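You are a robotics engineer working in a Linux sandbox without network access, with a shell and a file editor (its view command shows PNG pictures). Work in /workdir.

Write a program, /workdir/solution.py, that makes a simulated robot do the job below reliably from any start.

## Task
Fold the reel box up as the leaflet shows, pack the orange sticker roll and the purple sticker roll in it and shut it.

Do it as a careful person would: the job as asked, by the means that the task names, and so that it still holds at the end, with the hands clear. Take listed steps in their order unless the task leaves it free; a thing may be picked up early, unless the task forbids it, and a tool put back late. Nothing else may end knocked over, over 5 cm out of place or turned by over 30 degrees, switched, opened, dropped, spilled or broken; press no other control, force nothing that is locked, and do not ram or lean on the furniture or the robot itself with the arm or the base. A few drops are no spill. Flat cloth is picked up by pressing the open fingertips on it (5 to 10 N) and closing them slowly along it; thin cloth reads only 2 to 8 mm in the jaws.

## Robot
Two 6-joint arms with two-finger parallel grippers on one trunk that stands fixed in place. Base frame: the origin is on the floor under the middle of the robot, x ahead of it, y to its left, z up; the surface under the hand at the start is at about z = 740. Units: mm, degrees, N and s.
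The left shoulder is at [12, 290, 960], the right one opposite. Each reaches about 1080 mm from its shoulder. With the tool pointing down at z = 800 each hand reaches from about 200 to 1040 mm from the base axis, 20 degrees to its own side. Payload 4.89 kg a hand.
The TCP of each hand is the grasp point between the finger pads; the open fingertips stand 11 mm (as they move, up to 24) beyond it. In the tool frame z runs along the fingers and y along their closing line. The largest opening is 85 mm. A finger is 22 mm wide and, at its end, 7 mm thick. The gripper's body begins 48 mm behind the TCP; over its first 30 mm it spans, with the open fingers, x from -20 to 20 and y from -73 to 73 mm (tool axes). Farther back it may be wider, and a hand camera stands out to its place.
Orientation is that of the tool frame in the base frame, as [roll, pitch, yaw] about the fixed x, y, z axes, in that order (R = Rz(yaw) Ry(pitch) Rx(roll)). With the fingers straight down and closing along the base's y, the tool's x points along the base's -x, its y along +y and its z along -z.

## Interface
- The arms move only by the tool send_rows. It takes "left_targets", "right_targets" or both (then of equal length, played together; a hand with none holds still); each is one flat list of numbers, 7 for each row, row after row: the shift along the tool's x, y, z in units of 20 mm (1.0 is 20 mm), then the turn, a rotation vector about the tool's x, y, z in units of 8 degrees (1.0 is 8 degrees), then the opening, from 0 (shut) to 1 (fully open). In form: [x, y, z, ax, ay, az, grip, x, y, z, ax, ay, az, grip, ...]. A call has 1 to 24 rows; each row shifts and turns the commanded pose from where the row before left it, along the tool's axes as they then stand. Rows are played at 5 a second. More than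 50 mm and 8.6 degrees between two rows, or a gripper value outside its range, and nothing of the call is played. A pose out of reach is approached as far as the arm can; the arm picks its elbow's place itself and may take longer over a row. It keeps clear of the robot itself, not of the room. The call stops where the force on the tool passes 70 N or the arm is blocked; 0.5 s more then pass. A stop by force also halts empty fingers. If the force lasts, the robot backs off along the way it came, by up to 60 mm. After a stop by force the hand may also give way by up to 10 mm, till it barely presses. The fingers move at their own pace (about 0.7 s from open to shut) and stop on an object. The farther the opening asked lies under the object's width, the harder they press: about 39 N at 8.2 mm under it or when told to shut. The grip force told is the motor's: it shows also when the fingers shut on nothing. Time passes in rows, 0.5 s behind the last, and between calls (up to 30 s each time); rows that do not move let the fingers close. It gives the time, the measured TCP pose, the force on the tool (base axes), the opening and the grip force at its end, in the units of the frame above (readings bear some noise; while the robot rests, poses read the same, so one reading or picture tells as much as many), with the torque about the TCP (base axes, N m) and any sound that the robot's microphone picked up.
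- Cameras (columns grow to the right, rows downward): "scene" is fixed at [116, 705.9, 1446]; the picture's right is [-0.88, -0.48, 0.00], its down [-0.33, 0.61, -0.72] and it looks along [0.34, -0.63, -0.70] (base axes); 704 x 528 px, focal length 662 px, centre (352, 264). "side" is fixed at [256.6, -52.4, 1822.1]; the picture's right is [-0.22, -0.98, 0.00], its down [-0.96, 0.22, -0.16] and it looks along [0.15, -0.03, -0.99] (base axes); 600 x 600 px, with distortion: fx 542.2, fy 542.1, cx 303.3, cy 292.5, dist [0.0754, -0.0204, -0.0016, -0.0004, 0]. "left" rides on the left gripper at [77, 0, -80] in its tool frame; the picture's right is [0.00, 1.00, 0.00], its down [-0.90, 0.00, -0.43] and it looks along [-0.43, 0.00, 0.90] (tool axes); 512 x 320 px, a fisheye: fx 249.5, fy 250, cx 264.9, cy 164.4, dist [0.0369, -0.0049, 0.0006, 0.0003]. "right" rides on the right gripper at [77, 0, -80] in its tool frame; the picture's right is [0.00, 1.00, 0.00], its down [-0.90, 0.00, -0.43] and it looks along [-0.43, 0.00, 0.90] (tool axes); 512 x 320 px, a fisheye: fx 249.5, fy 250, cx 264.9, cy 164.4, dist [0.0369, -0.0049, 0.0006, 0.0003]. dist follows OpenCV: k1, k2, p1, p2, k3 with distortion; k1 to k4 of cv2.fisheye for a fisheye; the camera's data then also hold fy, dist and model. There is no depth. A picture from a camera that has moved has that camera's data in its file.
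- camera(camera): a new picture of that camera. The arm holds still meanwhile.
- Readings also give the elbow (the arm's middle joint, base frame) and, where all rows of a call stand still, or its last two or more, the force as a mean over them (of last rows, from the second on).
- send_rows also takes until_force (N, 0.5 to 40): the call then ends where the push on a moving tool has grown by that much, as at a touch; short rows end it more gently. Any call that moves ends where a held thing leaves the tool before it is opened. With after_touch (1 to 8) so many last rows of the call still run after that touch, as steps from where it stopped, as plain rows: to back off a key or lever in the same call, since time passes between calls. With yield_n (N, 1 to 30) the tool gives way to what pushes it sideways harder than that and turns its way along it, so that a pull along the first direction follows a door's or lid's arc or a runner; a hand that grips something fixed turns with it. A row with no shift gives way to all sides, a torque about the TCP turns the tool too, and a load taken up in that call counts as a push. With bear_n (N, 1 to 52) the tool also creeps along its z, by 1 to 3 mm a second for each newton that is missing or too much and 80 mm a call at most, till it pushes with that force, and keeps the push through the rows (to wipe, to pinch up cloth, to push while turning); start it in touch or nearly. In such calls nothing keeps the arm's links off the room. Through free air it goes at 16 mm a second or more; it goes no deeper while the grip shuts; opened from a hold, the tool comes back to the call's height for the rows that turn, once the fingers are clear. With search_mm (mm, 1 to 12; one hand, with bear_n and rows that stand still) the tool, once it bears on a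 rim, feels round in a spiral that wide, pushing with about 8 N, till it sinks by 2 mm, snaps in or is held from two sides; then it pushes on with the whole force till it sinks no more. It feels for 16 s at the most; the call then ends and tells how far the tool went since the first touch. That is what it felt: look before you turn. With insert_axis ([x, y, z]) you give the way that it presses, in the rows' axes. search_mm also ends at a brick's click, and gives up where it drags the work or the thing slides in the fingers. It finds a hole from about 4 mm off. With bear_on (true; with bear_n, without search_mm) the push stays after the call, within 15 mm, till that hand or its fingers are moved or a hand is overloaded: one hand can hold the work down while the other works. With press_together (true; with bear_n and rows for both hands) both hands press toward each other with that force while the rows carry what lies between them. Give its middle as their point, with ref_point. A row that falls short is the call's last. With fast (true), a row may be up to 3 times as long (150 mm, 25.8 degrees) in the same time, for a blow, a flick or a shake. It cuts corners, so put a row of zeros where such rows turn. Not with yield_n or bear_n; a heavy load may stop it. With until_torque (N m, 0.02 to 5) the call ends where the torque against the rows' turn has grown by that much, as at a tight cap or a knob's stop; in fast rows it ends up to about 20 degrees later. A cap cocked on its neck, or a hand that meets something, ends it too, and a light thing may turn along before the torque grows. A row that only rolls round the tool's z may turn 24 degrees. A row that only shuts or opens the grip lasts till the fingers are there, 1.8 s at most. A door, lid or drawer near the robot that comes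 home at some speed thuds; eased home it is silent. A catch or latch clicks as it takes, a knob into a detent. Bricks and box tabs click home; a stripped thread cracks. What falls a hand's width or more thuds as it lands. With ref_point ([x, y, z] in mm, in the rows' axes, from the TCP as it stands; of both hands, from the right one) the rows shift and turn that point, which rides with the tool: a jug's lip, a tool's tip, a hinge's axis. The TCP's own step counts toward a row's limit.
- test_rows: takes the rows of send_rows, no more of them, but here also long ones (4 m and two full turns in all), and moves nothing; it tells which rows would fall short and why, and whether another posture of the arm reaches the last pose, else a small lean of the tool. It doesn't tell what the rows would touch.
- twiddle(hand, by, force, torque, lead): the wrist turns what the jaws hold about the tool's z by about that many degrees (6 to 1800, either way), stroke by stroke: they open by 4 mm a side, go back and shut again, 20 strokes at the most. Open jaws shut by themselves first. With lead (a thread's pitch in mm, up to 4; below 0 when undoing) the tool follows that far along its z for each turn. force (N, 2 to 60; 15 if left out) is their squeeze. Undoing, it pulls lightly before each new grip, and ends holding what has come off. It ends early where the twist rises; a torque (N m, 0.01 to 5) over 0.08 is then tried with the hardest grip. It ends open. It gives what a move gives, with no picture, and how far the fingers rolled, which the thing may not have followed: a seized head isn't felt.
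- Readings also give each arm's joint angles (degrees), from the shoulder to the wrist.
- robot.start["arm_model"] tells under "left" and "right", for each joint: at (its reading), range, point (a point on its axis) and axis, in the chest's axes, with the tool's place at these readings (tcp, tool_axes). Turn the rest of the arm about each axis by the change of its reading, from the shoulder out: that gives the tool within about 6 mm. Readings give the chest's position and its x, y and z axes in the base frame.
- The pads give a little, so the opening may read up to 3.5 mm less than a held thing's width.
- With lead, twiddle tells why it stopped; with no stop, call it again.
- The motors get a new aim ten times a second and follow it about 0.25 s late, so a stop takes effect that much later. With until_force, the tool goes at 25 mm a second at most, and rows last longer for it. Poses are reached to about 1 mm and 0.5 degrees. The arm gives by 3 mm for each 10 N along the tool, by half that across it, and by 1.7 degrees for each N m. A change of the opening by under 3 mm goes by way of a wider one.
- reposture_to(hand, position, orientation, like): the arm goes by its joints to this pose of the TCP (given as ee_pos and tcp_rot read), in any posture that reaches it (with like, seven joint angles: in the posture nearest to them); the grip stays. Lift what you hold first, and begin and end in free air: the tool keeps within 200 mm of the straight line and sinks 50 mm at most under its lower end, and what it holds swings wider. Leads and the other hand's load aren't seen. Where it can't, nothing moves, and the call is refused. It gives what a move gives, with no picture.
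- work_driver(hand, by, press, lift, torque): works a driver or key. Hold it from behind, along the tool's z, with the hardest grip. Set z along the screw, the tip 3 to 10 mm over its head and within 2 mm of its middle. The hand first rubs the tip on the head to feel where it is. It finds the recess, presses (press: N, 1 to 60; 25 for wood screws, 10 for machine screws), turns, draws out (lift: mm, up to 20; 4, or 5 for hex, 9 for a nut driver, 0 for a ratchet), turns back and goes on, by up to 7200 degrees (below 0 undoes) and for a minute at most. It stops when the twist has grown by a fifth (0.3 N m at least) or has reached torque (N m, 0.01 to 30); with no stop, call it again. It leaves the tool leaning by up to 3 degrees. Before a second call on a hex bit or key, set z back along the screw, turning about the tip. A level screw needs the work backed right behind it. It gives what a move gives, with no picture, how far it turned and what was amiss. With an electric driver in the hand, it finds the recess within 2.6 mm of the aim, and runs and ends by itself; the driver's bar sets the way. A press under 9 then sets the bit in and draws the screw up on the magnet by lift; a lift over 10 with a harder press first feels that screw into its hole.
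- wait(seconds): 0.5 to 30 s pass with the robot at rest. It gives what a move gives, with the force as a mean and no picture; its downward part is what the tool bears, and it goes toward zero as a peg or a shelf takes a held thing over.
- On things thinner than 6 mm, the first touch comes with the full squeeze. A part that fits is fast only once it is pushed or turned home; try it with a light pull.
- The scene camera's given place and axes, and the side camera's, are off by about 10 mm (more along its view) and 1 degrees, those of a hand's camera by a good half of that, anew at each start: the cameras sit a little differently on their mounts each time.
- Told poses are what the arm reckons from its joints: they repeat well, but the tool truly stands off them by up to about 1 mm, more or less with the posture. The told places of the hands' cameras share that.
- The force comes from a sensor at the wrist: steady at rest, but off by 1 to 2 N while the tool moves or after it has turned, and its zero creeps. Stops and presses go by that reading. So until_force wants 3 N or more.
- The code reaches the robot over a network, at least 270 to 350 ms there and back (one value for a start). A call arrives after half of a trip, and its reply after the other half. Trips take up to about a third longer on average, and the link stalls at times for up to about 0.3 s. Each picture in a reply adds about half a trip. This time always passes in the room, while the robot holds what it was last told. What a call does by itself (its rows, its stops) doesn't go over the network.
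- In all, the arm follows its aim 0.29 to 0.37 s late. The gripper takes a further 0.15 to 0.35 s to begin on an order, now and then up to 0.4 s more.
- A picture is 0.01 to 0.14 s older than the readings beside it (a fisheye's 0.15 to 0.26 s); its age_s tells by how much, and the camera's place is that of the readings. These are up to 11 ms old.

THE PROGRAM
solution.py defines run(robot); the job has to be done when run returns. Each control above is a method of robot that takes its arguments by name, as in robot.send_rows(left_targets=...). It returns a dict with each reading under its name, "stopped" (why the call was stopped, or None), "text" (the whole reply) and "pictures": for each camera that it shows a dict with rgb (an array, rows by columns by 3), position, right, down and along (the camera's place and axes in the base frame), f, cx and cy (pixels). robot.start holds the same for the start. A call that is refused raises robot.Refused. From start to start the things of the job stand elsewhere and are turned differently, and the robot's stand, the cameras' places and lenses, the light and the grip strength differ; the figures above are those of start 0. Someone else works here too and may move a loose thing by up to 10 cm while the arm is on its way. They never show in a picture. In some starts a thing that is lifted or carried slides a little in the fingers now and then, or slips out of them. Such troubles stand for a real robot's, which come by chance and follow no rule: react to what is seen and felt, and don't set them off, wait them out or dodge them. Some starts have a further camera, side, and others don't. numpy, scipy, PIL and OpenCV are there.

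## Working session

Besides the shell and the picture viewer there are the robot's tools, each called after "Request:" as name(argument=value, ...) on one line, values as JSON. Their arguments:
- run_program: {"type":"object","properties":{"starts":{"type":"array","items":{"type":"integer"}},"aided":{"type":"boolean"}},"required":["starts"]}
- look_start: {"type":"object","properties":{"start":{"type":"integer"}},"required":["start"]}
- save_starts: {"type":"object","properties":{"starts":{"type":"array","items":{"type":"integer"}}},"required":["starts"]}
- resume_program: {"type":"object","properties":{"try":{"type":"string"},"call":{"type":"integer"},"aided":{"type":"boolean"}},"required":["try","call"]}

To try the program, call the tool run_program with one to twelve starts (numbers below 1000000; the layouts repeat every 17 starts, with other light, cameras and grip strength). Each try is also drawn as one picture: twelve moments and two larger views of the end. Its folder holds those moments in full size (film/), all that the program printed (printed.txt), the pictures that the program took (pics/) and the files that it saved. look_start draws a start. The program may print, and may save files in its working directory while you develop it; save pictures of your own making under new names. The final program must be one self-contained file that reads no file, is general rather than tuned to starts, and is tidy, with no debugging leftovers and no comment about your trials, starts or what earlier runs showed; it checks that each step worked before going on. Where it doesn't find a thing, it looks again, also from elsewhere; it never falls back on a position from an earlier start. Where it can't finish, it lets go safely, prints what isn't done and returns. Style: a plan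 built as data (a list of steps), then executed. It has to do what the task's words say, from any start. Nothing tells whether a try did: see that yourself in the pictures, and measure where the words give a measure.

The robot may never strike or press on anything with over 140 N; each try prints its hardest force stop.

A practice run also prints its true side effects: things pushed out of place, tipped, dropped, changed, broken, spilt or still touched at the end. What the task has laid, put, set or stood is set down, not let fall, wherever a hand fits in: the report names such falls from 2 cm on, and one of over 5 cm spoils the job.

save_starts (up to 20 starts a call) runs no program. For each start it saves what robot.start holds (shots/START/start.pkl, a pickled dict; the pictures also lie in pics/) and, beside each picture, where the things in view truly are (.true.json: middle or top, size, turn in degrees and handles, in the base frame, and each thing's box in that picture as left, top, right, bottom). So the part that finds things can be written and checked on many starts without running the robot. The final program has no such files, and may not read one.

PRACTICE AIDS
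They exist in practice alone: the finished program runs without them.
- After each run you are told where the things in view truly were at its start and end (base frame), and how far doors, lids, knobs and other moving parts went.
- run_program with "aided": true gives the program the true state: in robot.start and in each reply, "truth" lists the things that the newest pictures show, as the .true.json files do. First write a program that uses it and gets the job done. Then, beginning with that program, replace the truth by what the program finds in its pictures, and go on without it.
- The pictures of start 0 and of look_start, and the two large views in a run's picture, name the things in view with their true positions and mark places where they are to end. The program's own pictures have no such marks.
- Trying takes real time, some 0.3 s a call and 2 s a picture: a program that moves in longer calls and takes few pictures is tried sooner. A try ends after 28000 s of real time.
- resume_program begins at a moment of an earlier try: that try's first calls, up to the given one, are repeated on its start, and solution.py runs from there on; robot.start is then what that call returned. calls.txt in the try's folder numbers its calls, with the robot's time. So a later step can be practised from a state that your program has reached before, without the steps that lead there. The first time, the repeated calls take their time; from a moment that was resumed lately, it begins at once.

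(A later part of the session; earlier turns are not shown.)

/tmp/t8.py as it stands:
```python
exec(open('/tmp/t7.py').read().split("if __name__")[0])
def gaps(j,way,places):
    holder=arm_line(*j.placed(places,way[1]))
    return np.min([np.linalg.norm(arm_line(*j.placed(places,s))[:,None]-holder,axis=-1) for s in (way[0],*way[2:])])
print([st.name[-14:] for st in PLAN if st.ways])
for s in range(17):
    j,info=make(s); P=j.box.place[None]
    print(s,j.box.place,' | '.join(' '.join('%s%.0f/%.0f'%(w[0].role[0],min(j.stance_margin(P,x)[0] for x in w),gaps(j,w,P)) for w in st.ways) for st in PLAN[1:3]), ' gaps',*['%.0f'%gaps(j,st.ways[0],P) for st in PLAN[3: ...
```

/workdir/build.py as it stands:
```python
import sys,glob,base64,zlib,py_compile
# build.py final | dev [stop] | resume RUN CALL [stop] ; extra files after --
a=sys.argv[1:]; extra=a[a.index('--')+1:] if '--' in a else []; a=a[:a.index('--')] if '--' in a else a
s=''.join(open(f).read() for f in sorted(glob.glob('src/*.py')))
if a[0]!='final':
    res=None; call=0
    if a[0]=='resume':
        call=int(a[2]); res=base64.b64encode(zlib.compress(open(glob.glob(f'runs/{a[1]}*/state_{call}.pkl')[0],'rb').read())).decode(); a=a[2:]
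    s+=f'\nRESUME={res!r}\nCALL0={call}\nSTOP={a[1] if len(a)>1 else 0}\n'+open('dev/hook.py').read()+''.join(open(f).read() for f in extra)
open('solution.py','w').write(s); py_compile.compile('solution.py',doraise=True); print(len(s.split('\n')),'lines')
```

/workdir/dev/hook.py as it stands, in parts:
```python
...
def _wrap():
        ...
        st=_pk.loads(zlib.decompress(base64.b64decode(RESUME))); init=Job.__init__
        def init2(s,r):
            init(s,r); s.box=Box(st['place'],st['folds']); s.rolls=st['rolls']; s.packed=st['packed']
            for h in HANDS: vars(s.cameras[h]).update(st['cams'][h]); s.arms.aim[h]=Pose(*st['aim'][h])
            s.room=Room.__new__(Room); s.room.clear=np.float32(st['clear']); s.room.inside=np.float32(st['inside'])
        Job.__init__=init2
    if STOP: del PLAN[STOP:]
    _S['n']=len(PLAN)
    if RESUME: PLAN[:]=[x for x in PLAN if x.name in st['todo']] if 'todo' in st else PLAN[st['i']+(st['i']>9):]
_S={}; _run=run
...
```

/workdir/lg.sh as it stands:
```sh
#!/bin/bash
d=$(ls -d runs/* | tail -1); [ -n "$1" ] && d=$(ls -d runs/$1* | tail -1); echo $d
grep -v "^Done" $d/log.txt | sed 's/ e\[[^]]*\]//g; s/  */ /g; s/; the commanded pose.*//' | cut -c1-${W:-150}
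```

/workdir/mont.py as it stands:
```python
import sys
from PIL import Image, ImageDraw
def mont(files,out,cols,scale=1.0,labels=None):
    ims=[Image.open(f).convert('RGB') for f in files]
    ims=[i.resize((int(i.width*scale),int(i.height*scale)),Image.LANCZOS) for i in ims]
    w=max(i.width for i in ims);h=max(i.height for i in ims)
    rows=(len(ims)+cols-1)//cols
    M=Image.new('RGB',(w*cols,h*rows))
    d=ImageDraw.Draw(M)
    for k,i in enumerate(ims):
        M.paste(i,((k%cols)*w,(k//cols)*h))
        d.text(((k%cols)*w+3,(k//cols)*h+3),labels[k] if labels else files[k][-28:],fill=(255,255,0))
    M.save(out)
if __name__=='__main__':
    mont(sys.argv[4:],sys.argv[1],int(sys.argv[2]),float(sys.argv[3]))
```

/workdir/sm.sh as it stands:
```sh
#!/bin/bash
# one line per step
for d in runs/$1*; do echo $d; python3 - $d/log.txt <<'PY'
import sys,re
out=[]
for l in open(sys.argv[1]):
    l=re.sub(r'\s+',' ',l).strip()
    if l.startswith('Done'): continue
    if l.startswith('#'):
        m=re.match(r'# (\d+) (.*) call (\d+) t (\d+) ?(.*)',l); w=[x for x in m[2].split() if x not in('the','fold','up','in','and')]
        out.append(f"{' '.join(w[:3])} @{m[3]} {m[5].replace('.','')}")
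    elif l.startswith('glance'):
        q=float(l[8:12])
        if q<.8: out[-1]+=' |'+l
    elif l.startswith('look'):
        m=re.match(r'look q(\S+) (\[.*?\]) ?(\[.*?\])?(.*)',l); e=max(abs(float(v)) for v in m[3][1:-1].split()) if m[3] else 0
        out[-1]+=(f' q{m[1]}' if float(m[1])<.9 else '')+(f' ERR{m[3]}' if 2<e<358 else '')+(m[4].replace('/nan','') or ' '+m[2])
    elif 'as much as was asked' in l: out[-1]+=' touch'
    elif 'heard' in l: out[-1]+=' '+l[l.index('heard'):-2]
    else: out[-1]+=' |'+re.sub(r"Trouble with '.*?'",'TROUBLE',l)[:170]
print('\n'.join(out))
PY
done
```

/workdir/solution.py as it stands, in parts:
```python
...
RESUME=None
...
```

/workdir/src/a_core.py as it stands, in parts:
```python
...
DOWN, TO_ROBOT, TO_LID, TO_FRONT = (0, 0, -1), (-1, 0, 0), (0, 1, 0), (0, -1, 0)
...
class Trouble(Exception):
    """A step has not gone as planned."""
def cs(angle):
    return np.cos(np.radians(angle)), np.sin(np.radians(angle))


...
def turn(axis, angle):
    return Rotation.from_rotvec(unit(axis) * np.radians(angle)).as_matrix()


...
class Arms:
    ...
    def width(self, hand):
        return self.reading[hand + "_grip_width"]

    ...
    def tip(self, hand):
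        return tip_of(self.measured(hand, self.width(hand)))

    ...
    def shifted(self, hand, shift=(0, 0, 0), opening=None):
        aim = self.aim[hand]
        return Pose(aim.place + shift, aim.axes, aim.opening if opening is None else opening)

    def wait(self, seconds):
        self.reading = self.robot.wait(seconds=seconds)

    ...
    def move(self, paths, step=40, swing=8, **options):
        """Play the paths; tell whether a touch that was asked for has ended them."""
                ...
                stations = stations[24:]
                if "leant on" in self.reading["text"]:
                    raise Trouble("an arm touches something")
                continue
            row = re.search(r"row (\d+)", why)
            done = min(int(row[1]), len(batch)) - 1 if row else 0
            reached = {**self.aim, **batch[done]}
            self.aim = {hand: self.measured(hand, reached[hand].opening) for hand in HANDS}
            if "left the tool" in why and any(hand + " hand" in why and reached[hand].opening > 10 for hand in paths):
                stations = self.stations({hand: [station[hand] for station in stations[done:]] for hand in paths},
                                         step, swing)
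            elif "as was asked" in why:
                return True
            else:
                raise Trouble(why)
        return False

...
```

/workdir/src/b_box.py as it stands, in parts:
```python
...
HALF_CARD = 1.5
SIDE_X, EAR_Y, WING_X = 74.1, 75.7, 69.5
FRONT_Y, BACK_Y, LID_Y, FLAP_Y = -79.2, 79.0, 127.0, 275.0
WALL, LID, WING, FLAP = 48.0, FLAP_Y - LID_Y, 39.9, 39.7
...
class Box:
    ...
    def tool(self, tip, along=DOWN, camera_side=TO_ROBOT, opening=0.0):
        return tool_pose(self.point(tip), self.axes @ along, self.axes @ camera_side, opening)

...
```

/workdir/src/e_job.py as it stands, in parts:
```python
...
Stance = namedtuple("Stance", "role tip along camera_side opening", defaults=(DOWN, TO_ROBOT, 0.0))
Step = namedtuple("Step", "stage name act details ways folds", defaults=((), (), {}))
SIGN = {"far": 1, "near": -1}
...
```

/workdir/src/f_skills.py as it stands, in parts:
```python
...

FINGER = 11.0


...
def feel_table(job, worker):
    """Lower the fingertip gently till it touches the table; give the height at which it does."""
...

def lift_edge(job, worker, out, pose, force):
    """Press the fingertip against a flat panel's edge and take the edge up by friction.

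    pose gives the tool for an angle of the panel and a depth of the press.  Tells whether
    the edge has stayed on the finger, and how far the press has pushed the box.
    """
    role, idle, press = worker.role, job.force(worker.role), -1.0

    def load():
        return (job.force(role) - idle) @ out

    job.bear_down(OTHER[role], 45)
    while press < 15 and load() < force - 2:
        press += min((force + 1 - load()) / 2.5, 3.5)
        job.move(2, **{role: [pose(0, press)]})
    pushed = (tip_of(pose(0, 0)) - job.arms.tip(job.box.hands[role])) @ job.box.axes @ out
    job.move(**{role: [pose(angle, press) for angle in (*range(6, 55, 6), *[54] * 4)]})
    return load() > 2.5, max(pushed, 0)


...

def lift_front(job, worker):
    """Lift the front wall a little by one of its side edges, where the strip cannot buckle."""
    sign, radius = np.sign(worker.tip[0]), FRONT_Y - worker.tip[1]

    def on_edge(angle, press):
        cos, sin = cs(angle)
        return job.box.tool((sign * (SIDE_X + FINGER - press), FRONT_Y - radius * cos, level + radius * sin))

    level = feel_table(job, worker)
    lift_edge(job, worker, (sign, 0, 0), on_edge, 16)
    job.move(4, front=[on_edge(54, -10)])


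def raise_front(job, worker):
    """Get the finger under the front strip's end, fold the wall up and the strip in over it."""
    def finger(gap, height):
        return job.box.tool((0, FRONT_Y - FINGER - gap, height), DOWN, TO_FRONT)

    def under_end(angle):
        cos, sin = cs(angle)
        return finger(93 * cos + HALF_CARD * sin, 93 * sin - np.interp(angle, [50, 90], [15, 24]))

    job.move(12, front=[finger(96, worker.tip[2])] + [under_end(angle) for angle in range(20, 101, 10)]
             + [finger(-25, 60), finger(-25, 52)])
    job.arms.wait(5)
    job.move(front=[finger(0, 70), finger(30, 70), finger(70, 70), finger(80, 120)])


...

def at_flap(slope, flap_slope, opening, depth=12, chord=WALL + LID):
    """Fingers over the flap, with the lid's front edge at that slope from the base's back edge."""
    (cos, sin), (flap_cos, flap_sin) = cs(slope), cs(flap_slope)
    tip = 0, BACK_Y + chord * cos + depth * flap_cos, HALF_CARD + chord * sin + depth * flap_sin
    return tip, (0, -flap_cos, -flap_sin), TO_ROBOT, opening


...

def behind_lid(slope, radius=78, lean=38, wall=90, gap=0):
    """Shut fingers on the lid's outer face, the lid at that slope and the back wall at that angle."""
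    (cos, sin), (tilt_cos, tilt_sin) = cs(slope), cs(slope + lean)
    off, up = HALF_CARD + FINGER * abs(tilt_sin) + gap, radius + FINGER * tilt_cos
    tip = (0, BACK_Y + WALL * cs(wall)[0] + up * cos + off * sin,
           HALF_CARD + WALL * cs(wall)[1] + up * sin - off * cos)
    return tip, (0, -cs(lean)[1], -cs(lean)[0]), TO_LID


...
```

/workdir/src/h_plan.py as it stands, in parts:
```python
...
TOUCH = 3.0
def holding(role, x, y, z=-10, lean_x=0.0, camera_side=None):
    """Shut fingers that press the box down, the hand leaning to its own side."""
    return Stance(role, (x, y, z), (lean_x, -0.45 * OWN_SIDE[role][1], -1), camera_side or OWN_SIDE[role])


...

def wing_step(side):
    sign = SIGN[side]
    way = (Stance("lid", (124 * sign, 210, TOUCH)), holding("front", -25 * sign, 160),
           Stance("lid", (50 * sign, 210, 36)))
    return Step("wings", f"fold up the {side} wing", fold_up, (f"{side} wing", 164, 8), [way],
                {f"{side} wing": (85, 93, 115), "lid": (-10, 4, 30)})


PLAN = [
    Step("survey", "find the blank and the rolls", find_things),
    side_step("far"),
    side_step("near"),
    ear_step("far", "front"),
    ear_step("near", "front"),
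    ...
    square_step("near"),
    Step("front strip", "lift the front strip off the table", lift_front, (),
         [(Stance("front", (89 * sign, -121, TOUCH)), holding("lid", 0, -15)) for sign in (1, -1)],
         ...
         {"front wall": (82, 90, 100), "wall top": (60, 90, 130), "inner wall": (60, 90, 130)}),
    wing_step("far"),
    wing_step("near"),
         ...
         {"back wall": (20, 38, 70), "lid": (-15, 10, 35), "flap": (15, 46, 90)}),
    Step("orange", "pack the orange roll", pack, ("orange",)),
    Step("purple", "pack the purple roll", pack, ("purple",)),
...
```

```bash
cd /workdir && sed -i 's/reached\[hand\].opening > 10 for/reached[hand].opening for/' src/a_core.py && ls -la pics | head -60; ls runs/026*; cat runs/026*/log.txt | cut -c1-200 | head -40
```

```text
total 8
drwxr-xr-x 2 agent agent 4096 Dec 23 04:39 .
drwxr-xr-x 9 agent agent 4096 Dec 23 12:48 ..
calls.txt
film
film.png
log.txt
pics
printed.txt
solution.py
state.json
resumed 245.9
     ls=91 rs=89 lbe=90 rbe=89 fw=89 wt=91 iw=88 box=(504, 35, 741, 4, 0)
    in l t264 tip[  0.4 326.5   0.1] F[-0.  7.  2.] w0.0 box=(504, 36, 741, 4, 0)
    up l t268 tip[ -0.4 252.5 161.3] F[ 0. -2.  2.] w0.0 l=6 lf=1 box=(504, 35, 741, 4, 0)
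    rel l t275 tip[  0.  354.9  60.8] F[ 0. -3.  3.] w0.0 box=(505, 35, 741, 4, 0)
    under l t281 tip[  1.  305.7  13.8] F[ 2. 16.  5.] w0.0 l=0 lf=37 box=(506, 33, 741, 4, 0)
    wedge l t282 tip[ -0.  270.3  94.8] F[ 3.  3. -1.] w0.0 bw=3 l=22 lf=51
    wedge l t284 tip[ -0.5 194.  174.2] F[ 2.  2. -2.] w0.0 bw=14 l=48 lf=33
    wedge l t287 tip[ -0.9  90.5 204.6] F[ 1.  1. -1.] w0.0 bw=0 l=17 lf=25
    wedge l t288 tip[ -1.2  11.  191.8] F[ 1.  1. -1.] w0.0 
    rel l t291 tip[ -0.7 224.7 152.7] F[ 2.  1. -2.] w0.0 
    back l t297 tip[ -0.6 251.9 107.4] F[ 0.  0. -0.] w0.0 
    back l t299 tip[  0.4 289.6   4.3] F[-1. -1.  2.] w0.0 l=0 lf=6
    back l t300 tip[  0.2 290.4   2.2] F[-1. -2.  7.] w0.0 lf=0
     box=(506, 34, 741, 4, 0)
    holder off box=(506, 34, 742, 4, 0)
    lid held lf=10
pen 3.0 14.047507130346284
    up l t325 tip[108.9 217.1  27.3] F[10.  3.  2.] w0.0 bw=-1 l=1 rlw=43 box=(507, 34, 742, 5, 0)
    over l t328 tip[ 58.7 216.1  25. ] F[3. 1. 2.] w0.0 rlw=134
    over l t329 tip[ 54.7 215.6  19.5] F[3. 0. 3.] w0.0 rlw=146
    over l t331 tip[ 51.6 215.6  14. ] F[1. 1. 4.] w0.0 rlw=157
     llw=1 rlw=158 box=(507, 35, 742, 5, 0)
    rel rlw=94
    off l=5 box=(507, 34, 742, 5, 0)
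pen 3.0 15.621999046616972
    up l t355 tip[-109.8  217.9   24.4] F[-15.   4.   5.] w0.0 bw=-2 l=2 llw=39 box=(509, 35, 742, 4, 0)
    over l t358 tip[-57.8 216.1  24.2] F[-2.  0.  3.] w0.0 llw=133
    over l t359 tip[-53.5 216.3  18.7] F[-2.  1.  4.] w0.0 llw=146
    over l t360 tip[-50.9 216.2  13.6] F[ 1. -0.  4.] w0.0 llw=157
     llw=158
    rel llw=94
pen 6.319973447508069 16.42073390884662
    up l t386 tip[ -0.1 312.   26.3] F[-0. -0.  1.] w0.0 lf=52 box=(508, 34, 742, 4, 0)
pen 7.282376516943351 15.511072310648164
    up l t393 tip[ -0.  311.4  26.6] F[0. 0. 1.] w0.0 lf=53
    over l t395 tip[ -0.2 280.6  34.4] F[1. 0. 3.] w0.0 lf=102
     lf=103
    rel lf=57
    done l=5
```

```bash
cd /workdir && ls runs/ | tr '\n' ' '; ls /tmp/*.png | head -50; ls runs/00[1-4]*/ runs/00[1-4]*/pics | head -60
```

```text
002_start7 003_start7 004_start7 005_start7 006_start7 007_start7 008_start7 009_start7 010_start7 011_start7 012_start7 013_start7 014_start7 015_start7 016_start7 017_start7 018_start7 019_start7 020_start7 021_start7 022_start7 023_start7 024_start7 025_start7 026_start7 027_start7 028_start7 029_start7 031_start11 032_start0 032_start4 032_start6 034_start7 035_start7 036_start7 037_start7 038_start7 039_start7 040_start0 040_start11 040_start4 040_start6 041_start6 042_start0 043_start0 044_start6 045_start1 045_start5 045_start9 046_start10 046_start12 046_start2 046_start5 047_start0 048_start20 048_start21 048_start25 048_start30 048_start31 048_start33 /tmp/a.png
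/tmp/all.png
/tmp/b.png
/tmp/m.png
/tmp/m0.png
/tmp/m11.png
/tmp/m4.png
/tmp/m6.png
runs/002_start7/:
calls.txt
film
film.png
pics
printed.txt
solution.py

runs/002_start7/pics:
000_left.json
000_left.png
000_right.json
000_right.png
000_scene.json
000_scene.png
000_side.json
000_side.png
002_left.json
002_left.png
004_left.json
004_left.png
007_left.json
007_left.png
009_left.json
009_left.png
013_left.json
013_left.png

runs/003_start7/:
calls.txt
film
film.png
pics
printed.txt
solution.py

runs/003_start7/pics:
000_left.json
000_left.png
000_right.json
000_right.png
000_scene.json
000_scene.png
000_side.json
000_side.png
011_right.json
011_right.png
015_right.json
015_right.png
017_right.json
017_right.png
020_right.json
020_right.png
022_right.json
022_right.png
024_right.json
024_right.png
027_right.json
027_right.png
029_right.json
```

```bash
cd /workdir && python3 mont.py /tmp/m.png 2 1.5 runs/002_start7/pics/004_left.png runs/002_start7/pics/007_left.png runs/002_start7/pics/009_left.png runs/002_start7/pics/013_left.png
```

```text
(no output)
```

View /tmp/m.png

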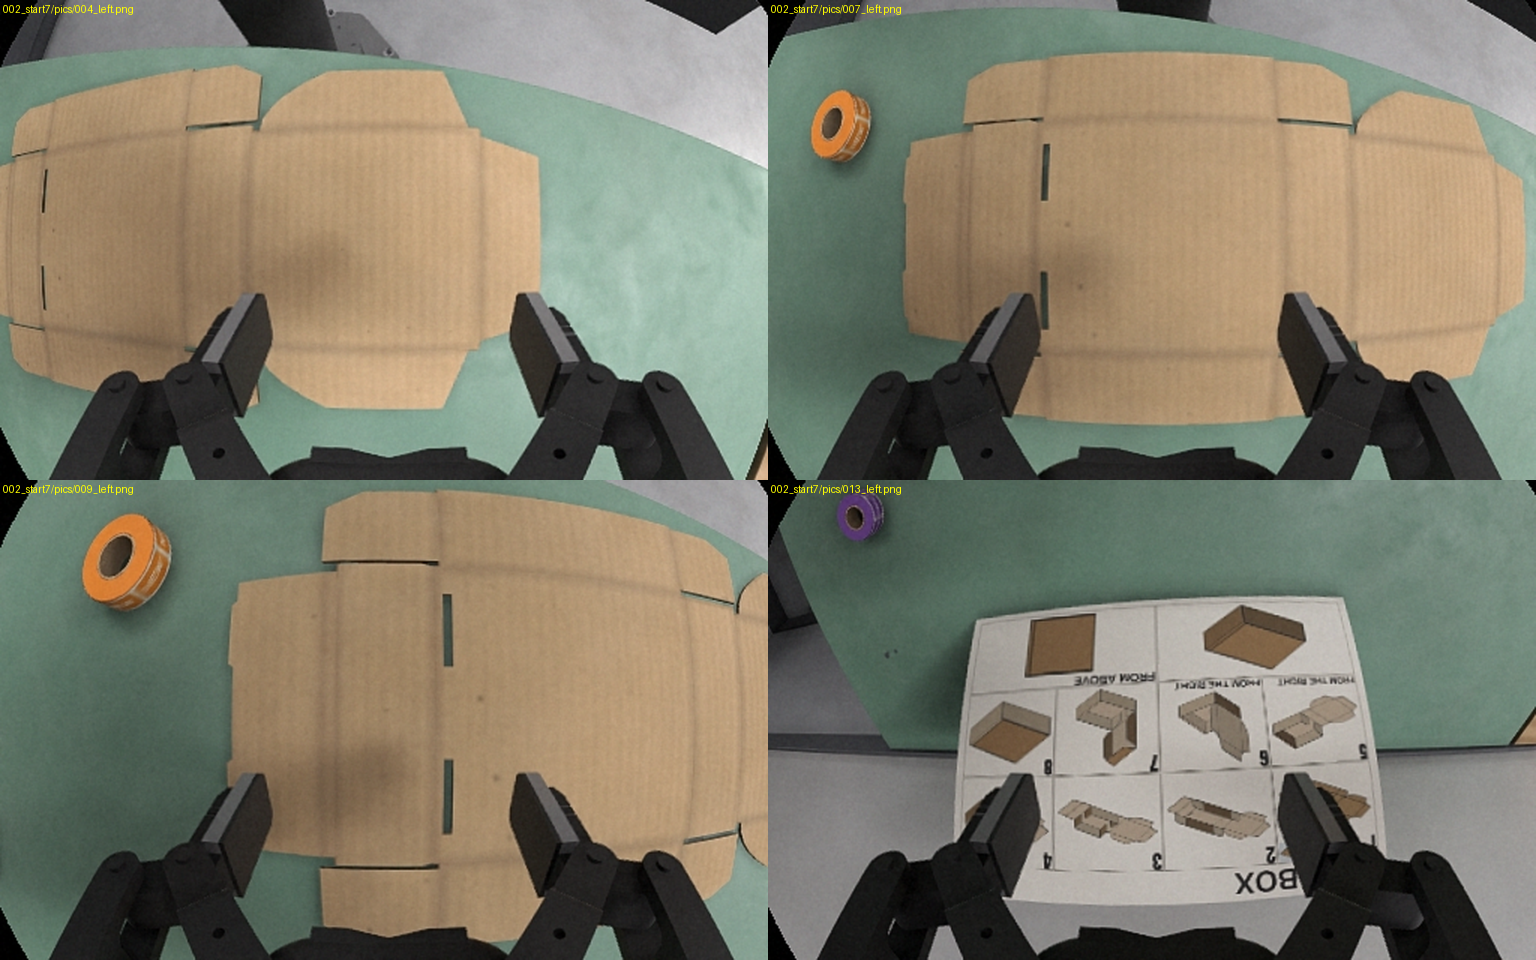

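```bash
cd /workdir && cp -r src src_v1 && cat dev/verbose.py dev/split.py; ./sm.sh 048_start25 | sed -n 10,20p; python3 - <<'E'
s=open('src/f_skills.py').read()
def rep(a,b):
    global s
    assert s.count(a)==1,a
    s=s.replace(a,b)
rep("def lift_edge(job, worker, out, pose, force):","def lift_edge(job, worker, out, pose, force, top=54):")
rep("for angle in (*range(6, 55, 6), *[54] * 4)]","for angle in (*range(6, top + 1, 6), *[top] * 4)]")
a=s.index("def lift_front"); b=s.index("def raise_front")
s=s[:a]+'''def lift_wall(job, worker, top, lean):
    """Lift the front or the back wall by one of its side edges, where it cannot buckle."""
    (side, end), radius = np.sign(worker.tip[:2]), abs(worker.tip[1]) - BACK_Y

    def on_edge(angle, press):
        cos, sin = cs(angle)
        return job.box.tool((side * (SIDE_X + FINGER - press), end * (BACK_Y + radius * cos), level + radius * sin),
                            (0, end * lean * angle / top, -1))

    level = feel_table(job, worker)
    lift_edge(job, worker, (side, 0, 0), on_edge, 16, top)
    job.move(4, **{worker.role: [on_edge(top, -10)]})
    job.move(**{worker.role: [on_edge(top, -40)]})


'''+s[b:]
a=s.index("def at_flap"); b=s.index("def behind_lid")
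s=s[:a]+'''def on_lid(tip, along, wall=38, lid=0):
    """A place and a direction in the lid's frame (x, from its hinge outward, off its inner face), in the box's."""
    axes = turn((1, 0, 0), wall + lid)
    return tuple((0, BACK_Y + WALL * cs(wall)[0], HALF_CARD + WALL * cs(wall)[1]) + axes @ tip), tuple(axes @ along)


def at_flap(wall, bend, opening, depth=12, lid=0):
    """Fingers over the flap, bent by that much, their tips at that depth from its crease."""
    cos, sin = cs(bend)
    return *on_lid((0, LID + depth * cos, depth * sin), (0, -cos, -sin), wall, lid), TO_ROBOT, opening


def pinch_flap(job, depth):
    """Slip the lid hand's fingers over the flap from its end and shut them, that far from its crease."""
    wall, lid, flap = (job.box.folds[name] for name in ("back wall", "lid", "flap"))
    bend = max(flap, LEAST_SLOPE - wall - lid)
    end, _ = on_lid((0, LID + FLAP * cs(flap)[0], FLAP * cs(flap)[1]), DOWN, wall, lid)
    along = np.array(at_flap(wall, bend, 0, depth, lid)[1])
    job.move(lid=[job.box.tool(end - along * gap, along, opening=40) for gap in (40, 10)])
    job.move(8, lid=[job.box.tool(*at_flap(wall, bend, opening, depth, lid)) for opening in [40] + [0] * 7])
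    if job.arms.width(job.box.hands["lid"]) < 1:
        raise Trouble("the fingers have missed the flap")
    return wall + lid * LID / (WALL + LID)


def release_flap(job):
    hand = job.box.hands["lid"]
    job.move(lid=[job.arms.shifted(hand, opening=40)] * 5)
    job.move(lid=[job.arms.shifted(hand, -85 * job.arms.aim[hand].axes[:, 2])])


def raise_back(job, worker):
    """Pinch the flap and draw the lid up, taut, so that the back wall's crease takes the fold."""
    def poses(walls, depth):
        return [job.box.tool(*at_flap(wall, max(LEAST_SLOPE - wall, 15), 0, depth)) for wall in walls]

    start = pinch_flap(job, 12)
    job.move(15, lid=poses(np.linspace(start + 10, 88, 9), 14))
    job.arms.wait(5)
    job.move(15, lid=poses((80, 70, 60, 50), 12))
    release_flap(job)


def by_wing(side, gap, height, *folds):
    """Shut fingers beside a wing, their inner edge that far out from its crease and that high over the lid."""
    return on_lid((SIGN[side] * (WING_X + FINGER + gap), 78, height), (-0.17 * SIGN[side], 0.15, -1), *folds)


def fold_wing(job, worker, side):
    """Hold the lid by its end; sweep a wing round, well past square, and hold it there."""
    def finger(gap, height):
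        return job.box.tool(*by_wing(side, gap, height, job.box.folds["back wall"], job.box.folds["lid"]))

    def sweep(*angles):
        poses = []
        for angle in np.linspace(*angles):
            cos, sin = cs(angle)
            radius = WING if angle < 90 else WING - 8
            poses.append(finger(radius * cos + HALF_CARD * sin - np.interp(angle, [0, 90], [5, 0]),
                                np.interp(angle, [0, 60], [-20, 0]) + (WING - 8) * sin - HALF_CARD * cos - 2))
        return poses

    pinch_flap(job, -20)
    job.move(front=[finger(WING + 12, 30), finger(WING + 12, -22)])
    job.move(6, front=sweep(0, 164, 21))
    job.arms.wait(8)
    job.move(front=sweep(140, 50, 6) + [finger(WING, 90)])
    release_flap(job)


def fold_flap(job, worker):
    """Pinch the flap and turn it about its crease, the lid held taut."""
    def poses(*bends):
        return [job.box.tool(*at_flap(wall, bend, 0, 13)) for bend in np.linspace(*bends)]

    wall = pinch_flap(job, 13)
    job.move(lid=poses(15, 95, 11))
    job.arms.wait(4)
    job.move(lid=poses(85, 55, 4))
    release_flap(job)


'''+s[b:]
rep("FINGER = 11.0\n","FINGER, LEAST_SLOPE = 11.0, 42.0\n")
open('src/f_skills.py','w').write(s)
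s=open('src/h_plan.py').read()
a=s.index("def wing_step"); b=s.index("PLAN = [")
s=s[:a]+'''def wing_step(side):
    way = (Stance("front", *by_wing(side, WING + 12, 50)), Stance("lid", *at_flap(38, 4, 40, 90)),
           Stance("front", *by_wing(side, -30, 10)))
    return Step("wings", f"fold in the {side} wing", fold_wing, (side,), [way],
                {f"{side} wing": (85, 93, 115), "back wall": (20, 38, 70), "lid": (-15, 0, 35)})


'''+s[b:]
rep('lift_front, (),','lift_wall, (54, 0),')
a=s.index('    wing_step("far")'); b=s.index('    Step("orange"')
s=s[:a]+'''    Step("lid strip", "lift the back wall off the table", lift_wall, (66, 0.4),
         [(Stance("lid", (89 * sign, 119, TOUCH)), holding("front", 0, 0)) for sign in (1, -1)],
         {"back wall": (8, 18, 70), "lid": (-20, -4, 20)}),
    Step("back wall", "stand the back wall up", raise_back, (),
         [(Stance("lid", *at_flap(18, 24, 40, 90)), holding("front", 0, 10, -7), Stance("lid", *at_flap(88, 15, 0)))],
         {"back wall": (26, 38, 70), "lid": (-15, 0, 35), "flap": (-20, 0, 30)}),
    wing_step("far"),
    wing_step("near"),
    Step("flap", "fold in the flap", fold_flap, (),
         [(Stance("lid", *at_flap(38, 4, 40, 90)), holding("front", 0, 0, -7), Stance("lid", *at_flap(38, 95, 0)))],
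         {"flap": (35, 50, 80), "back wall": (20, 38, 70), "lid": (-15, 0, 35)}),
'''+s[b:]
open('src/h_plan.py','w').write(s)
E
python3 /tmp/t7.py | cut -c1-150; python3 /tmp/t8.py | sed 's/.*gaps//' | head -8
```

```text
_move=Arms.move; _jinit=Job.__init__
def _jinit2(s,r): _jinit(s,r); _S['job']=s
Job.__init__=_jinit2
def _move2(s,paths,*a,**k):
    try: return _move(s,paths,*a,**k)
    finally:
        b=_S['job'].box
        if min(s.tip(h)[2] for h in paths)<TABLE+VH:
            T=s.robot.T; cur={''.join(w[0] for w in n.split()):round(v['now']) for n,v in T.items() if 'now' in v}
            if 'reel box' in T: cur['box']=tuple(round(v) for v in T['reel box']['centre'][:2])
            ch=' '.join(f'{n}={v}' for n,v in cur.items() if _S.get('a',{}).get(n,0)!=v); _S['a']=cur
            print('    ',s.robot.n,*[f"{h[0]} {b.local(s.tip(h))} e{(s.measured(h,0).place-s.aim[h].place)@b.axes} F{(s.force(h)@b.axes).round()} w{s.width(h):.0f}" for h in paths],ch)
Arms.move=_move2; VH=230

_jm=Job.move
def _jm2(s,step=40,swing=8,**paths):
    if len(paths)==1:
        (r,p),=paths.items()
        for q in p: _jm(s,step,swing,**{r:[q]})
    else: _jm(s,step,swing,**paths)
Job.move=_jm2
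ATTEMPTS=1
set near side @149 [123] ns=92/92
lift front strip @160 [91] fw=21/21
front wall @179 [78] fw=50/51 wt=35/42 iw=11/2
roll inner wall @192 [147] heard: click, click fw=89/89 wt=90/87 iw=90/92
far wing @210 [12] fw=95/96 l=0/0
near wing @235 [27] nw=95/95 l=0/0
flap @260 [58] f=58/59 l=-0/0
raise back wall @283 [31] bw=37/38 l=1/-0 f=43/49
pack orange roll @300  touch [490.3 238.2 -2.6]
pack purple roll @321  touch [490.1 238.1 -2.6]
shut lid @342 [130] bw=89/88 l=87/94 f=89/85 |The box is folded, packed and shut.
0 [329.  63. -16.] [ 27. -14.  28. -37.  48.   8.  67.  10.  50.  61.  -5.  86.  89.  42. -65.  55.  70.]
1 [403. 109.   8.] [ 40.  32.  14.  14.  70.  14.  70.  70.  91.  28.  79. 102.  55.  40.  22.  40.  15.]
2 [644. 143.  30.] [ 40.  39. -16. 128.  73.  73.  73. 149.  91.  31. 109. 102.  80. -68.  81.  55.  86.]
3 [506. 256.   5.] [ 23.  40.  86.  80.  79.  30.  79. 127.  91.  50. 148.  92.  99.   8. 121.  55. 199.]
4 [730. 169. -62.] [  18.   40.  -33.  -33.   15.  134.   52.  102.   75.   91.   91.   75. -227. -208. -208. -208. -192.]
    lid [690. 149. -27.] 1.7399697303771973 [ -5.  40.  86.  99.  75.  78.  78.  85.  91.  45. 195. 102.  16.  16.  25.  25.  28.]
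5 [696. 158. -41.] [ 15.  40.  36.  71.  53. 105.  75. 105.  68.  73. 159. 102. -85. -71. -71. -71. -62.]
    lid [686. 158. -26.] 2.7558627128601074 [ -5.  40.  41.  80.  81. 120.  95. 120.  57. 108. 200. 102.  23.  12.  32.  32.  34.]
6 [ 727.   91. -169.] [ 40.  18. 106. 122. -13.  24.  64. 130.  91. 116. 116.  49.  34.  37. 134.  55. 118.]
7 [437.  64.   9.] [ 40.  28.  51.  51.  91.  64.  91.  91.  91.  62. 131. 102.  53.  43.  43.  43.  32.]
8 [511. 233. -12.] [ 40.  40. 119.  89.  99.  68.  99. 117.  91.  73. 196. 102.  99.  66. 118.  50. 253.]
9 [406. 164.  23.] [ 40.  28. -56. -56.  77. -16.  77.  77.  65.  31.  31. 102. -17. -34. -34. -34. -62.]
10 [392. 135.  26.] [  40.   38.  -86.  -86.   68.    4.   68.   68.   66.   27.   27.   98.  -75.  -92.  -92.  -92. -116.]
    lid [422. 135.  12.] 2.947984218597412 [ 34.  28.  16.  16.  67.  16.  58.  67.  91.  35.  79. 102.  61.  45.  45.  45.  20.]
11 [397. 118. -10.] [ -4.  40.  63.  41.   8.   6.  21.  74.  83.  36. 100.  45.  99.   1.   4.  55. 136.]
12 [433. 136. -18.] [  2.  40.  52.  65. -28.  32.  25. 115.  88.  10. 115.  69.  99. -19.  40.  55. 133.]
13 [349. 150. -12.] [ 27.   0.  66. -10.  88.  -9.  88.  28.  70.  59.  59.  91.  98. 100. -44.  55. 103.]
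14 [409. 242. -14.] [  8. -27.  58.  46.  12. -20.  49.  88.  91.  98.  98.  49.  99.  -2.  15.  47. 117.]
15 [427. 147.  -8.] [ 40.  40.  88.  74.  53.   7.  78. 104.  91.   9. 122.  95.  99.  89.  34.  55. 162.]
16 [402. 170. -25.] [  4.   3.  35.  27.  -5.   3.  27.  88.  72. 107.  71.  41.  90. -15.  11.  48.  91.]
['p the far side', ' the near side', ' far front ear', 'near front ear', 'e far back ear', ' near back ear', 'r side upright', 'r side upright', ' off the table', 'the front wall', 'ck its tabs in', ' off the table', 'e back wall up', 'n the far wing', ' the near wing', 'ld in the flap', 'shut the lid']
 413 371 349 351 305 254 213 314 387 224 221 447 447 177 525
 414 389 351 351 305 272 213 314 387 224 221 447 447 177 525
 403 414 351 328 305 305 205 314 387 224 221 447 447 177 525
 406 366 338 351 305 249 213 314 387 214 221 447 447 177 525
 357 332 279 297 263 223 197 263 329 156 221 447 447 104 516
 378 346 297 327 288 231 213 287 352 174 221 447 447 136 521
 414 407 351 351 305 290 213 314 387 224 221 447 447 177 525
```

```bash
cd /workdir && python3 - <<'E'
s=open('dev/hook.py').read()
s=s.replace("    if RESUME: PLAN[:]=[x","    if 'FROM' in globals(): del PLAN[:FROM]\n    elif RESUME: PLAN[:]=[x")
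open('dev/hook.py','w').write(s)
E
printf '\nFROM=12\nATTEMPTS=1\n' > dev/from12.py; python3 build.py resume 048_start25 210 17 -- dev/verbose.py dev/from12.py
```

```text
1445 lines
```

Request:
resume_program(try="048_start25", call=210, aided=true)

```text
start 25: the program ran to its end; ended at 539 s after 42 calls; force stops 0; side effects: none; picture: runs/049_start25/film.png
truly, at the start (base frame, mm): reel box middle [511.0, 233.0, 741.0], turned -12.0 degrees; sticker roll middle [359.0, 5.0, 750.0], turned -58.0 degrees; reel box inside top [511.0, 235.0, 743.0], turned -12.0 degrees; sticker roll middle [681.0, -52.0, 750.0], turned -68.0 degrees; reel box right lid wing middle [640.0, 415.0, 741.0], turned to 0.0 degrees (shut 90.0, open 0.0); reel box lid middle [553.0, 430.0, 741.0], turned to 0.0 degrees (shut 90.0, open 0.0); reel box right back ear middle [628.0, 313.0, 741.0], turned to 0.0 degrees (shut 90.0, open 0.0); reel box lid flap middle [573.0, 521.0, 741.0], turned to 0.0 degrees (shut 90.0, open 0.0); reel box back wall middle [533.0, 334.0, 741.0], turned to -0.0 degrees (shut 90.0, open 0.0); reel box left lid wing middle [468.0, 451.0, 741.0], turned to 0.0 degrees (shut 90.0, open 0.0); leaflet middle [806.0, 227.0, 873.0], turned -75.0 degrees; reel box left back ear middle [437.0, 354.0, 741.0], turned to 0.0 degrees (shut 90.0, open 0.0); reel box right side middle [607.0, 213.0, 741.0], turned to -0.0 degrees (shut 90.0, open 0.0); reel box right front ear middle [585.0, 110.0, 741.0], turned to -0.0 degrees (shut 90.0, open 0.0); reel box left side middle [415.0, 254.0, 741.0], turned to -0.0 degrees (shut 90.0, open 0.0); reel box inner wall middle [478.0, 79.0, 741.0], turned to 0.0 degrees (shut 90.0, open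 0.0)
truly, at the end (base frame, mm): reel box middle [486.0, 239.0, 741.0], turned -2.0 degrees; sticker roll middle [359.0, 5.0, 750.0], turned -58.0 degrees; reel box inside top [486.0, 240.0, 743.0], turned -2.0 degrees; sticker roll middle [681.0, -52.0, 750.0], turned -68.0 degrees; reel box lid flap middle [493.0, 488.0, 873.0], turned to 12.6 degrees (shut 90.0, open 0.0); reel box left lid wing middle [403.0, 421.0, 816.0], turned to 0.2 degrees (shut 90.0, open 0.0); reel box lid middle [491.0, 416.0, 814.0], turned to -0.3 degrees (shut 90.0, open 0.0); reel box right lid wing middle [579.0, 416.0, 816.0], turned to 0.1 degrees (shut 90.0, open 0.0); reel box left back ear middle [442.0, 315.0, 765.0], turned to 91.3 degrees (shut 90.0, open 0.0); reel box left side middle [413.0, 241.0, 766.0], turned to 91.5 degrees (shut 90.0, open 0.0); reel box back wall middle [489.0, 337.0, 756.0], turned to 36.7 degrees (shut 90.0, open 0.0); reel box right back ear middle [535.0, 313.0, 765.0], turned to 89.5 degrees (shut 90.0, open 0.0); reel box wall top middle [484.0, 163.0, 790.0], turned to 86.8 degrees (shut 90.0, open 0.0); reel box left front ear middle [440.0, 164.0, 765.0], turned to 89.6 degrees (shut 90.0, open 0.0); reel box inner wall middle [484.0, 166.0, 766.0], turned to 92.3 degrees (shut 90.0, open 0.0); reel box front wall middle [484.0, 159.0, 766.0], turned to 89.4 degrees (shut 90.0, open 0.0)
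truly, parts that move: reel box right lid wing turns from 90 (shut) to 0 (open) degrees: 0 at the start, 0 to 0.2 on the way, 0.1 at the end; reel box lid turns from 90 (shut) to 0 (open) degrees: 0 at the start, -2.8 to 5.2 on the way, -0.3 at the end; reel box right back ear turns from 90 (shut) to 0 (open) degrees: 0 at the start, -74.3 to 156.4 on the way, 89.5 at the end; reel box lid flap turns from 90 (shut) to 0 (open) degrees: 0 at the start, 0 to 30 on the way, 12.6 at the end; reel box back wall turns from 90 (shut) to 0 (open) degrees: -0 at the start, -0.1 to 83.5 on the way, 36.7 at the end; reel box left lid wing turns from 90 (shut) to 0 (open) degrees: 0 at the start, 0 to 0.2 on the way, 0.2 at the end; reel box left back ear turns from 90 (shut) to 0 (open) degrees: 0 at the start, -75.5 to 158.6 on the way, 91.3 at the end; reel box right side turns from 90 (shut) to 0 (open) degrees: -0 at the start, -0 to 159.5 on the way, 91.6 at the end
Trouble with 'fold in the near wing': stopped in row 13 (left hand): the arm was blocked (arm near the other arm); the commanded pose is now the measured one
Not done: fold in the near wing; fold in the far wing; fold in the flap
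```

```bash
cd /workdir && W=220 ./lg.sh
```

```text
runs/049_start25
# 12 lift the back wall off the table call 210 t 451 [61.]
 211 l [ 90. 119.3 90.1] F[-2. 0. -6.] w0 r [-0.8 -0.3 89.4] F[ 1. -0. -4.] w0 wt=87 fw=89 iw=92 lfe=90 rfe=90 ls=92 rs=92 lbe=91 rbe=90 box=(485, 236)
 glance q0.96 [-0. 0.2 0. ]
 214 l [ 89. 119.1 23.6] F[ 0. 0. -0.] w0 r [-0.3 -0.6 10.3] F[ 0. -0. -0.] w0 
 215 l [ 88.4 119.2 3.6] F[-0. -0. -1.] w0 r [-0.3 -0.4 6.6] F[-7. -6. 34.] w0 box=(486, 236)
 216 l [ 88.3 119. 2. ] F[-0. -0. -0.] w0 
 217 l [ 88.3 119.4 0.8] F[-0. -0. 0.] w0 
 218 l [ 88.6 119.1 -0.1] F[-0. 1. -0.] w0 
 219 l [ 88.3 119. -0.2] F[1. 1. 4.] w0 
 220 l [ 87.7 118.3 -0. ] F[-0. -0. -0.] w0 
 221 r [ 0. -0. 6.6] F[-9. -8. 46.] w0 
 222 l [ 85.3 118.6 0.9] F[ 9. -2. -0.] w0 
 223 l [ 83.8 119.8 1.9] F[12. 2. -0.] w0 bw=1 box=(485, 237)
 224 l [ 82.6 120.2 1.8] F[14. 3. -1.] w0 bw=2
 225 l [78.3 95.6 37.3] F[ 4. 4. -1.] w0 l=-3 bw=12 box=(484, 238)
 226 l [94.4 94.8 37. ] F[0. 1. 0.] w0 box=(485, 238)
 227 l [124.2 95.6 36.4] F[-0. 1. 0.] w0 
 228 l [125.2 95.8 89.7] F[-0. 1. 0.] w0 r [-0.2 -0.8 89.3] F[-0. -0. -0.] w0 bw=13 box=(485, 237)
 look q0.99 [485.2 237.4 -1.6] [0.2 0.4 0.4] bw=13/13 l=-4/-3
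# 13 stand the back wall up call 232 t 488 [99.]
 233 l [ 0.1 332.1 142.7] F[-0. -3. -2.] w40 r [-0.6 9.7 90.3] F[ 0. -0. 0.] w0 
 glance q0.98 [-0. -0.7 -0. ]
 236 l [ 0.1 332.5 142.5] F[-0. -1. 0.] w40 r [-0.2 10.3 12.9] F[ 0. -0. 0.] w0 
 237 l [ -0.4 332.5 123. ] F[ 0. -1. -0.] w40 r [ 0. 10. 6.6] F[-5. -5. 28.] w0 
 238 l [ -0.1 317.9 51.7] F[-0. 0. 0.] w40 
 239 l [ -0.6 278.5 46. ] F[ 1. -3. -0.] w3 l=0 bw=12 lf=30 box=(486, 238)
 241 l [ -0.1 82.6 212. ] F[ 2. 2. -14.] w3 l=5 bw=84 lf=12 box=(487, 240)
 243 l [ -0.2 207.3 164. ] F[ 1. -9. -12.] w3 l=1 bw=51 lf=13
 244 l [ -0.5 208.7 165.2] F[0. 0. 0.] w40 bw=46
 246 r [-0.4 10.1 89.8] F[-0. -0. 0.] w0 l=0 bw=37 box=(486, 239)
 look q0.99 [486.4 239.2 -1.5] [0.4 0.2 0.5] bw=37/37 l=-0/-0 f=13/13
# 14 fold in the near wing call 250 t 533 [97.]
 TEXT 251 537.7 ['stopped in row 13 (left hand): the arm was blocked (arm near the other arm)
 251 r [-120.7 121.7 152.5] F[-2. 2. 2.] w0 l [ -2.2 290.5 209.1] F[0. 1. 0.] w40 
Trouble with 'fold in the near wing': stopped in row 13 (left hand): the arm was blocked (arm near the other arm)
Not done: fold in the near wing; fold in the far wing; fold in the flap
```

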